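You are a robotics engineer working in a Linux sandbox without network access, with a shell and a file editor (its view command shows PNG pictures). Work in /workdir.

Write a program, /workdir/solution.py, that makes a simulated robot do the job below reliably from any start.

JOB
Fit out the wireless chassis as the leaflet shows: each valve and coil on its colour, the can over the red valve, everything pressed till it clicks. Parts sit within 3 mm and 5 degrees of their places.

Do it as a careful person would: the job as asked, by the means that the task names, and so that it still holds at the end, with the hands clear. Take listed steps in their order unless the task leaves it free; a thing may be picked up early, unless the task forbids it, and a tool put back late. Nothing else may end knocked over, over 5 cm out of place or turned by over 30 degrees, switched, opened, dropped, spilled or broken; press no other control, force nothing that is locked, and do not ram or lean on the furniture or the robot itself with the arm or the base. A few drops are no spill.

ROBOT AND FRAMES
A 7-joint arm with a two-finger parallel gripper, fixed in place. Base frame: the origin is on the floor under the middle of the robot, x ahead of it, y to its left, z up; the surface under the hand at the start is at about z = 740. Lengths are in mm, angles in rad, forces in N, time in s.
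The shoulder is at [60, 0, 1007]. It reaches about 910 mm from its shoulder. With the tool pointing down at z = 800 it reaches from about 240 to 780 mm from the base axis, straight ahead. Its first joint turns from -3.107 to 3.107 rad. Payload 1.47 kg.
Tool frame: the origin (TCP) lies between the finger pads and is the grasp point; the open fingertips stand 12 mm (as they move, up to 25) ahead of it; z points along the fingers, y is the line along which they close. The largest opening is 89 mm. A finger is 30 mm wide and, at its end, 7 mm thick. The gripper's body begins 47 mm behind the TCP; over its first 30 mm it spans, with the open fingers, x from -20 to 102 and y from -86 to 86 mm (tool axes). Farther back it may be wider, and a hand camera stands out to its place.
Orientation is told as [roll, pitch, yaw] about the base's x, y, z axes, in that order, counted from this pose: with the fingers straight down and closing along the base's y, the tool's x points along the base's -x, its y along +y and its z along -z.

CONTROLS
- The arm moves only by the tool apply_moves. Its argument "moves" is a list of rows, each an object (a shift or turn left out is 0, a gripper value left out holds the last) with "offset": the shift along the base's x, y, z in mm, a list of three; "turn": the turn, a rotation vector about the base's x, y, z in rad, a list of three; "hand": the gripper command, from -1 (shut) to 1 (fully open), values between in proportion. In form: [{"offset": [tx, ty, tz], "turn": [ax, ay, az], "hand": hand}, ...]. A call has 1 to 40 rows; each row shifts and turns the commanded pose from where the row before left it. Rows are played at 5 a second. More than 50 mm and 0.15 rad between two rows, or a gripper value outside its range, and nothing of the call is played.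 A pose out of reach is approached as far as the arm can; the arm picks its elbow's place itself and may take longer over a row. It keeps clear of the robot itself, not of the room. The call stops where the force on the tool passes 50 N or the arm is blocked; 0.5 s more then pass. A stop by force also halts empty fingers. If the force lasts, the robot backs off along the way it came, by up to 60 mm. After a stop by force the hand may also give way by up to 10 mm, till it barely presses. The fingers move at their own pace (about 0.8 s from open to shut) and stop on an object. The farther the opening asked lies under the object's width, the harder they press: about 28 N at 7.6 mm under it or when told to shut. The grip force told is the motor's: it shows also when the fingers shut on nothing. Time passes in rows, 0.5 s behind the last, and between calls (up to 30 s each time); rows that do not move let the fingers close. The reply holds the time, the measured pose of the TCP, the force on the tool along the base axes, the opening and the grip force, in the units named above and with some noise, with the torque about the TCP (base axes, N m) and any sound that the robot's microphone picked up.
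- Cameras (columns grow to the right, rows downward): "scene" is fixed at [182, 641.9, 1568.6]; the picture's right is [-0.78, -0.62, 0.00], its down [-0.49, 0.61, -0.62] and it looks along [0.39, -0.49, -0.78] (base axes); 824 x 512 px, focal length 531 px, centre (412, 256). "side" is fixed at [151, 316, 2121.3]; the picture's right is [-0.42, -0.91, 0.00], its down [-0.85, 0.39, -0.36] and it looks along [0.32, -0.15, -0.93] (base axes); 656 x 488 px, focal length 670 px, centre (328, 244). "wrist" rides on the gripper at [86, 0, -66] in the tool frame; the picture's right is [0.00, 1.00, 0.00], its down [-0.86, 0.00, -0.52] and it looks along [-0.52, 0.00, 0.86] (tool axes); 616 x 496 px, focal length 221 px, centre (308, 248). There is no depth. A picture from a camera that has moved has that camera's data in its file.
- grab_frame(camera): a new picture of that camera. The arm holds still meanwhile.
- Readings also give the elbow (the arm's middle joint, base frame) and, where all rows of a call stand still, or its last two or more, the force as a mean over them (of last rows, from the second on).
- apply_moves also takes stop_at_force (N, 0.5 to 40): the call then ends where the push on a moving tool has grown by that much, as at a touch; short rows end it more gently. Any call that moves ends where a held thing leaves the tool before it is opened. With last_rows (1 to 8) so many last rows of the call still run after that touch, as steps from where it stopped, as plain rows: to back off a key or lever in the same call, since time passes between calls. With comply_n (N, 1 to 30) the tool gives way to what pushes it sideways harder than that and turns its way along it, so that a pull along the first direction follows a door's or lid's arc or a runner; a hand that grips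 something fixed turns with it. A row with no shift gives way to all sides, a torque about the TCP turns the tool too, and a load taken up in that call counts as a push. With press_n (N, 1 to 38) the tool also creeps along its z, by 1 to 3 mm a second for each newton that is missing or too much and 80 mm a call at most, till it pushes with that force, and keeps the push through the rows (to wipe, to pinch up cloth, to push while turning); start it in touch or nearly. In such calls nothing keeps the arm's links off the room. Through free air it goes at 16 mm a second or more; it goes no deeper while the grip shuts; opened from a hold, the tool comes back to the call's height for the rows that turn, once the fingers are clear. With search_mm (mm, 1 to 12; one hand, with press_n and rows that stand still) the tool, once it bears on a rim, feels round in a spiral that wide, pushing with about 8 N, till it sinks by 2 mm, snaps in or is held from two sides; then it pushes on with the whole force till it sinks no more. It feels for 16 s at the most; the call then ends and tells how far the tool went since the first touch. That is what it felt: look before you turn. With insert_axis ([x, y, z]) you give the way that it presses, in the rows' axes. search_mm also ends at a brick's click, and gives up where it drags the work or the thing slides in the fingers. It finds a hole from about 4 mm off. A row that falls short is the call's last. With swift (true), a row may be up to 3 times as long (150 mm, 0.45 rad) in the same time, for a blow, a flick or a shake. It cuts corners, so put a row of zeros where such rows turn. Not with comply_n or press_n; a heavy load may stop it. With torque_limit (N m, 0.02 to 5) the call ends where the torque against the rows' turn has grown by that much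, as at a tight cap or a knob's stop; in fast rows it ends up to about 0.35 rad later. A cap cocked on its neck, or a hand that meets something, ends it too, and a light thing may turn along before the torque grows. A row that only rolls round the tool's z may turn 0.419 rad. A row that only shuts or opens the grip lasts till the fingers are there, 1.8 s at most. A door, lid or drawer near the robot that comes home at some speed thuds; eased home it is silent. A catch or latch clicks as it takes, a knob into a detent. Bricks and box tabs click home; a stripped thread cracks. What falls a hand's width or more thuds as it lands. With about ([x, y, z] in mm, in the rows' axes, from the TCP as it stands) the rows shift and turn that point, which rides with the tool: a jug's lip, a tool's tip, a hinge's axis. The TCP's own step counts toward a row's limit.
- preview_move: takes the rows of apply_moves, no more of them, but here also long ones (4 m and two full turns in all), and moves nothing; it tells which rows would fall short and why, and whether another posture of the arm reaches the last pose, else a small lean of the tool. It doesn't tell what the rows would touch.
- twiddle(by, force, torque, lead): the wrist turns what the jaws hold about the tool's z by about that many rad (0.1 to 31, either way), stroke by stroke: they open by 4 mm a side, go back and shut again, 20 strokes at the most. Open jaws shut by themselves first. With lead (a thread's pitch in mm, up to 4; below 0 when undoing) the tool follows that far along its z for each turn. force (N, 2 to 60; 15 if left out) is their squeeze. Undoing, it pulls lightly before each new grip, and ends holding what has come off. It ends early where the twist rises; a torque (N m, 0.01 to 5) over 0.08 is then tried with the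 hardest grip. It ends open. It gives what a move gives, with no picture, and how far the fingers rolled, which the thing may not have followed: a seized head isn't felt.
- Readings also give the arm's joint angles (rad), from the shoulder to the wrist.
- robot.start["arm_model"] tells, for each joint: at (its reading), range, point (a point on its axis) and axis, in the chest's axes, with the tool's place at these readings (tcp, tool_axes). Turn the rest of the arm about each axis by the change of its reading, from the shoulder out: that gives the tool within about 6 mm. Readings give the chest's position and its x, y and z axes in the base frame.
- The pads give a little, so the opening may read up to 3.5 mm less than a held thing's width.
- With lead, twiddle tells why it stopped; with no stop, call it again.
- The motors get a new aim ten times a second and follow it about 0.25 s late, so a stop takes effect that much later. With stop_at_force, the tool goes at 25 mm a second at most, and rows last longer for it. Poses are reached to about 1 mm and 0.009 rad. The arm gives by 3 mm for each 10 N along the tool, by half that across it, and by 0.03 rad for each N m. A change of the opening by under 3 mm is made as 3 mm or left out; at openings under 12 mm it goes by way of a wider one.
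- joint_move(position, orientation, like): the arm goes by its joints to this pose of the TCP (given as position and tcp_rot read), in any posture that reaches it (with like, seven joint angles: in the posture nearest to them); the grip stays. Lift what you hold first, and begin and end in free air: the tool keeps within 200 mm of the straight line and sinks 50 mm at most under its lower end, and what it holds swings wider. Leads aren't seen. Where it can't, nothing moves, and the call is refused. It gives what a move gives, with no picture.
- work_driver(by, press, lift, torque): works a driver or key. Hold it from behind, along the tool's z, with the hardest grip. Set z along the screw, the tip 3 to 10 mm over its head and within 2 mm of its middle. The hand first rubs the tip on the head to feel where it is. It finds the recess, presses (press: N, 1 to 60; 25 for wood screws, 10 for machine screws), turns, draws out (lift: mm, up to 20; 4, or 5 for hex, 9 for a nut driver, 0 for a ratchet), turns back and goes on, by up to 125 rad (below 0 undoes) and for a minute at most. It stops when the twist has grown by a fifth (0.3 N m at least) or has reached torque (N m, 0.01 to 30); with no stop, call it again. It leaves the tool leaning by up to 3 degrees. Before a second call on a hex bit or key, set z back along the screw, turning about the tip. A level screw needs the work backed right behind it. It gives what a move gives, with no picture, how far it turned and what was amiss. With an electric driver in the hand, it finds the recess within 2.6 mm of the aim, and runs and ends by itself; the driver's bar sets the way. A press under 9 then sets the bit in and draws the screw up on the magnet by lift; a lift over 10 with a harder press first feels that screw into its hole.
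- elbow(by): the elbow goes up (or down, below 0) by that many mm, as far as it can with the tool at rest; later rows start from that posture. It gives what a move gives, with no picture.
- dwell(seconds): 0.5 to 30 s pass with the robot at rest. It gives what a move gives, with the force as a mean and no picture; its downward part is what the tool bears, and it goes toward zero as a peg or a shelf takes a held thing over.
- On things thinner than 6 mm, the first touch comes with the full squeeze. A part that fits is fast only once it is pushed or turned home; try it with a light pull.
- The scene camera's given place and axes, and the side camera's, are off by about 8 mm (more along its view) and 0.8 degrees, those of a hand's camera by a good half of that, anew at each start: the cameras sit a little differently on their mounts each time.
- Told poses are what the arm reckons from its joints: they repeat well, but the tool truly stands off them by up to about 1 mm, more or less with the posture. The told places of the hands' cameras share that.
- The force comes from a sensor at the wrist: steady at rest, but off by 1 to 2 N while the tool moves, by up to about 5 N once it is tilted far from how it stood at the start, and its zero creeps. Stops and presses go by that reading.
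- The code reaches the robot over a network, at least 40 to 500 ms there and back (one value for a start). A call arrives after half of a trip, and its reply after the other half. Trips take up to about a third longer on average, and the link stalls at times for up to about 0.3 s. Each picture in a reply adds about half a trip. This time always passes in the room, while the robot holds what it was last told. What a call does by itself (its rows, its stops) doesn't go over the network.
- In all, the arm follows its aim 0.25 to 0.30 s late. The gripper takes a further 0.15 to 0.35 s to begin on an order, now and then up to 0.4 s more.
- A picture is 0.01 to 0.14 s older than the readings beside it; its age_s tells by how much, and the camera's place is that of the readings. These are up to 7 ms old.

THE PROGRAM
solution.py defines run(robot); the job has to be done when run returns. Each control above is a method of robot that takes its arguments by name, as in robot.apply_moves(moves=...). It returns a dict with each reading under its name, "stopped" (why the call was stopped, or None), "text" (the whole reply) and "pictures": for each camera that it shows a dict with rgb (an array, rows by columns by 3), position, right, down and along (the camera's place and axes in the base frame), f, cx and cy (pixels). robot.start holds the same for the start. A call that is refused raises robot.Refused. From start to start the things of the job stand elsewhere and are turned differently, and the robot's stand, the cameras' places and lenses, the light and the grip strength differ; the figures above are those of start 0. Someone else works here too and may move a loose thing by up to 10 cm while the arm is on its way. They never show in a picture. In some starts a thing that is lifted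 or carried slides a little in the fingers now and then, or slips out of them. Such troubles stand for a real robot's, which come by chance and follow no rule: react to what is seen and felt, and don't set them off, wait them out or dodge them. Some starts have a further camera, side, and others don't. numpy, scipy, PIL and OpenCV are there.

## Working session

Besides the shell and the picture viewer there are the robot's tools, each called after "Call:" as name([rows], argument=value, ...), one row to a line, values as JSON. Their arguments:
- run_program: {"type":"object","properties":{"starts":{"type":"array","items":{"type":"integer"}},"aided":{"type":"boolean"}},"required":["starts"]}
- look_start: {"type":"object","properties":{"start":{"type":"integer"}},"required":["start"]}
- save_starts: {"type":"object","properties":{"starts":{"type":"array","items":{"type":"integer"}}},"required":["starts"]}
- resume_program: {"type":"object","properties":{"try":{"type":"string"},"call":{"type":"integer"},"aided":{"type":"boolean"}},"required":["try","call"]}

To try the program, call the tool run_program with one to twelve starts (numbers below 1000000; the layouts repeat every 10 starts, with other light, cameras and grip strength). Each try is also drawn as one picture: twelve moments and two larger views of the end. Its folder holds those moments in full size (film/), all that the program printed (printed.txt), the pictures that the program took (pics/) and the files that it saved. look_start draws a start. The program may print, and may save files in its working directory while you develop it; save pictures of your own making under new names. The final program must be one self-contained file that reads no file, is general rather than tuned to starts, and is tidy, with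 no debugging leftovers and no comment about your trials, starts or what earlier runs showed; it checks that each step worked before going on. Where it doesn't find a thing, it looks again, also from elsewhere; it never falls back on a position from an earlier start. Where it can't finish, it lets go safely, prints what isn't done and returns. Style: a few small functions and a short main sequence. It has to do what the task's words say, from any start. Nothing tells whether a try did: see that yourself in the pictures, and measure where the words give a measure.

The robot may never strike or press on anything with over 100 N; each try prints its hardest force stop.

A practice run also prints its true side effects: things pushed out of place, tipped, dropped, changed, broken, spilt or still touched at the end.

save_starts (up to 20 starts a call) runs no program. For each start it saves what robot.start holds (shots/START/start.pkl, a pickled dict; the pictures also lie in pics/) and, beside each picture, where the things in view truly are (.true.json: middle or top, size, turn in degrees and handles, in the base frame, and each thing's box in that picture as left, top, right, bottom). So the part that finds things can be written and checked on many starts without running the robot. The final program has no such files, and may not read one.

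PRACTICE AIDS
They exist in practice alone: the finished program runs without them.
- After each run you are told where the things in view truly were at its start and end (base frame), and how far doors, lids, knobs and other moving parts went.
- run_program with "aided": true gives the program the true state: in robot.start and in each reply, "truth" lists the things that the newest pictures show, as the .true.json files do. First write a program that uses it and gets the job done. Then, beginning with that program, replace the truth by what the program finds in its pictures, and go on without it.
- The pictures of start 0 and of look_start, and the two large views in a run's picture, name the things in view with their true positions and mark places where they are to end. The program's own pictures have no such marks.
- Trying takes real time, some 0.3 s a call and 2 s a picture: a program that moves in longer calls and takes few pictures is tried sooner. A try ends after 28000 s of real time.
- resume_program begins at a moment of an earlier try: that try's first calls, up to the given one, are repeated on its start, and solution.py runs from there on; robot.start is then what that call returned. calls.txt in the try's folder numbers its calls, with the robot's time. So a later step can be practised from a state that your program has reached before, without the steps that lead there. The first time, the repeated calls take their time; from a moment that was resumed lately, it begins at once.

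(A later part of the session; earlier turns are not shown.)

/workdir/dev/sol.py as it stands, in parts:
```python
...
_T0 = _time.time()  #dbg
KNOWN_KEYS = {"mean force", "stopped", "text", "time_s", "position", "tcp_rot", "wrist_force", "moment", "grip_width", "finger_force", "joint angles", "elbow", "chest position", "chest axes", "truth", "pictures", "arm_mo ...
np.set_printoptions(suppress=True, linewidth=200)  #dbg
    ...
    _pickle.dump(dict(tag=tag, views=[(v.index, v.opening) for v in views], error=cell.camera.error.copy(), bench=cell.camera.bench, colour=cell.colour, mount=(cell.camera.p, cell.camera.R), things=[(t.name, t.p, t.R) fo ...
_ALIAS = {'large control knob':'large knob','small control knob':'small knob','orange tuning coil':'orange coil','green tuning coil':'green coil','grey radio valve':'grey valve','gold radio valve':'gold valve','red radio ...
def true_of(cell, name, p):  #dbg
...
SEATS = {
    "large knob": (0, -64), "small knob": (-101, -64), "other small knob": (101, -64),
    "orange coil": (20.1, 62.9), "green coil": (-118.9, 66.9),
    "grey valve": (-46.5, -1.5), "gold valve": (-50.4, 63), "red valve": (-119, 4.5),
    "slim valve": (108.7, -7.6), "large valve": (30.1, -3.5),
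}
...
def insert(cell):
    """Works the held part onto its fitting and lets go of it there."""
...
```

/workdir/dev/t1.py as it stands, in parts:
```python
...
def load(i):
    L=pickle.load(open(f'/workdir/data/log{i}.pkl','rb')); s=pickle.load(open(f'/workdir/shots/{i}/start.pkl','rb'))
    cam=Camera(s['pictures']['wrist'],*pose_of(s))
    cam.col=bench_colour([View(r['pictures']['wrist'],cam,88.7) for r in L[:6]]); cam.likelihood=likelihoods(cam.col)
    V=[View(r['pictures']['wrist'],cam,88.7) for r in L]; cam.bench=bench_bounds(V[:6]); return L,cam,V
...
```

```bash
cd /workdir && export OMP_NUM_THREADS=1 OPENBLAS_NUM_THREADS=1 && ls runs/017_start85/pics/*.png | tail -16 && python3 - <<'E'
import glob,json,numpy as np,cv2
import sys; sys.path.insert(0,'dev')
import sol
a=np.radians(-81); R=np.array([[np.cos(a),-np.sin(a)],[np.sin(a),np.cos(a)]])
seat=np.r_[R@sol.SEATS['slim valve']+[429,23],828]
print('slim seat',seat.round(1))
fs=sorted(glob.glob('runs/017_start85/pics/*_wrist.png'),key=lambda s:int(s.split('/')[-1].split('_')[0]))[-22:]
tiles=[]
for f in fs:
    j=json.load(open(f[:-4]+'.json')); d=seat-np.array(j['position']); z=d@j['along']
    if z<30: continue
    u,v=j['cx']+j['f']*(d@j['right'])/z, j['cy']+j['f']*(d@j['down'])/z
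    im=cv2.imread(f)
    if not(10<u<im.shape[1]-10 and 10<v<im.shape[0]-10): continue
    im=cv2.copyMakeBorder(im,80,80,80,80,0); u,v=int(u)+80,int(v)+80
    t=cv2.resize(im[v-80:v+80,u-80:u+80],None,fx=2,fy=2,interpolation=cv2.INTER_CUBIC)
    cv2.drawMarker(t,(160,160),(0,255,255),0,10); cv2.putText(t,f.split('/')[-1][:3],(4,18),0,.6,(0,255,255),2); tiles.append(t)
tiles=tiles[-16:]; tiles+=[np.zeros_like(tiles[0])]*(-len(tiles)%4)
cv2.imwrite('v/slim85.png',np.vstack([np.hstack(tiles[k:k+4]) for k in range(0,len(tiles),4)]))
E
```

```text
runs/017_start85/pics/580_wrist.png
runs/017_start85/pics/583_wrist.png
runs/017_start85/pics/588_wrist.png
runs/017_start85/pics/591_wrist.png
runs/017_start85/pics/595_wrist.png
runs/017_start85/pics/598_wrist.png
runs/017_start85/pics/602_wrist.png
runs/017_start85/pics/606_wrist.png
runs/017_start85/pics/609_wrist.png
runs/017_start85/pics/618_wrist.png
runs/017_start85/pics/620_wrist.png
runs/017_start85/pics/623_wrist.png
runs/017_start85/pics/628_wrist.png
runs/017_start85/pics/631_wrist.png
runs/017_start85/pics/637_wrist.png
runs/017_start85/pics/640_wrist.png
slim seat [438.5 -85.6 828. ]
```

```bash
cd /workdir && python3 - <<'E'
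import numpy as np,sys; sys.path.insert(0,'dev')
from sol import SEATS
names=['red valve','gold valve','grey valve','large valve','slim valve','green coil','orange coil','small knob','large knob','small knob','can']
D={80:((563,57,-90),[(566,175),(624,108),(560,103),(559,27),(555,-51),(628,176),(625,38),(499,-43),(499,57),(498,157),(566,175)]),
81:((507,10,-161),[(620,44),(574,-33),(550,27),(477,4),(402,-17),(640,-14),(508,-55),(391,38),(486,71),(581,103),(620,44)]),
82:((525,117,3),[(407,116),(472,177),(479,113),(555,115),(633,114),(404,178),(542,180),(628,58),(528,53),(428,49),(407,116)]),
83:((542,16,100),[(558,-101),(489,-44),(551,-29),(541,46),(531,124),(496,-111),(477,25),(622,-72),(605,27),(588,125),(558,-101)]),
84:((456,-7,9),[(339,-22),(397,46),(411,-16),(486,-6),(564,3),(329,39),(466,57),(565,-54),(466,-70),(368,-86),(339,-22)]),
85:((429,23,-81),[(414,140),(482,82),(420,68),(430,-8),None,(475,150),(494,13),(350,111),(366,12),(383,-87),(414,140)]),
86:((480,62,17),[(366,31),(413,106),(436,46),(509,67),(585,86),(347,90),(480,127),(403,-29),(498,1),(594,30),(366,31)]),
87:((498,-14,-3),[(381,-4),(452,50),(452,-14),(528,-19),(606,-27),(384,58),(521,47),(595,-83),(495,-78),(395,-73),(381,-4)]),
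88:((483,128,-178),[(601,127),(535,67),(529,131),(453,131),(375,132),(603,65),(465,65),(581,195),(481,192),(381,189),(601,127)]),
89:((465,36,-52),[(396,131),(483,113),(435,71),(480,10),(525,-54),(445,169),(526,58),(476,-83),(415,-4),(353,75),(396,131)])}
for s,((x,y,a),P) in D.items():
    a=np.radians(a); R=np.array([[np.cos(a),-np.sin(a)],[np.sin(a),np.cos(a)]]); e=[]
    for n,p in zip(names,P):
        if p is None: continue
        c=['small knob','other small knob'] if n=='small knob' else ['red valve'] if n=='can' else [n]
        e.append(min(np.linalg.norm(R@SEATS[k]+[x,y]-p) for k in c))
    print(s,len(e),'max off %.1f mm'%max(e))
E
```

```text
80 11 max off 2.1 mm
81 11 max off 1.3 mm
82 11 max off 1.5 mm
83 11 max off 1.9 mm
84 11 max off 1.7 mm
85 10 max off 1.7 mm
86 11 max off 1.6 mm
87 11 max off 1.9 mm
88 11 max off 1.3 mm
89 11 max off 1.9 mm
```

View /workdir/v/slim85.png

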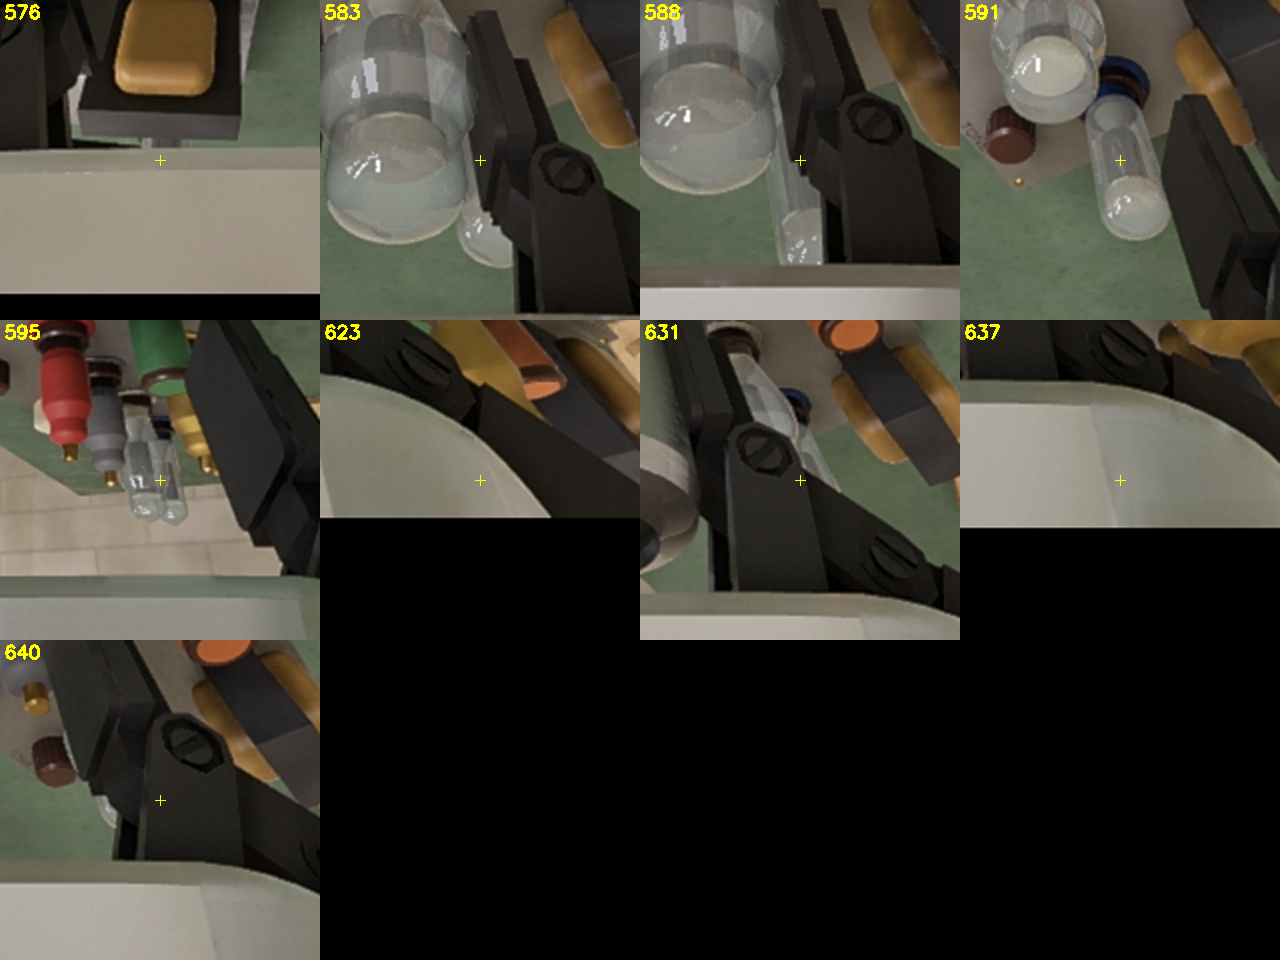

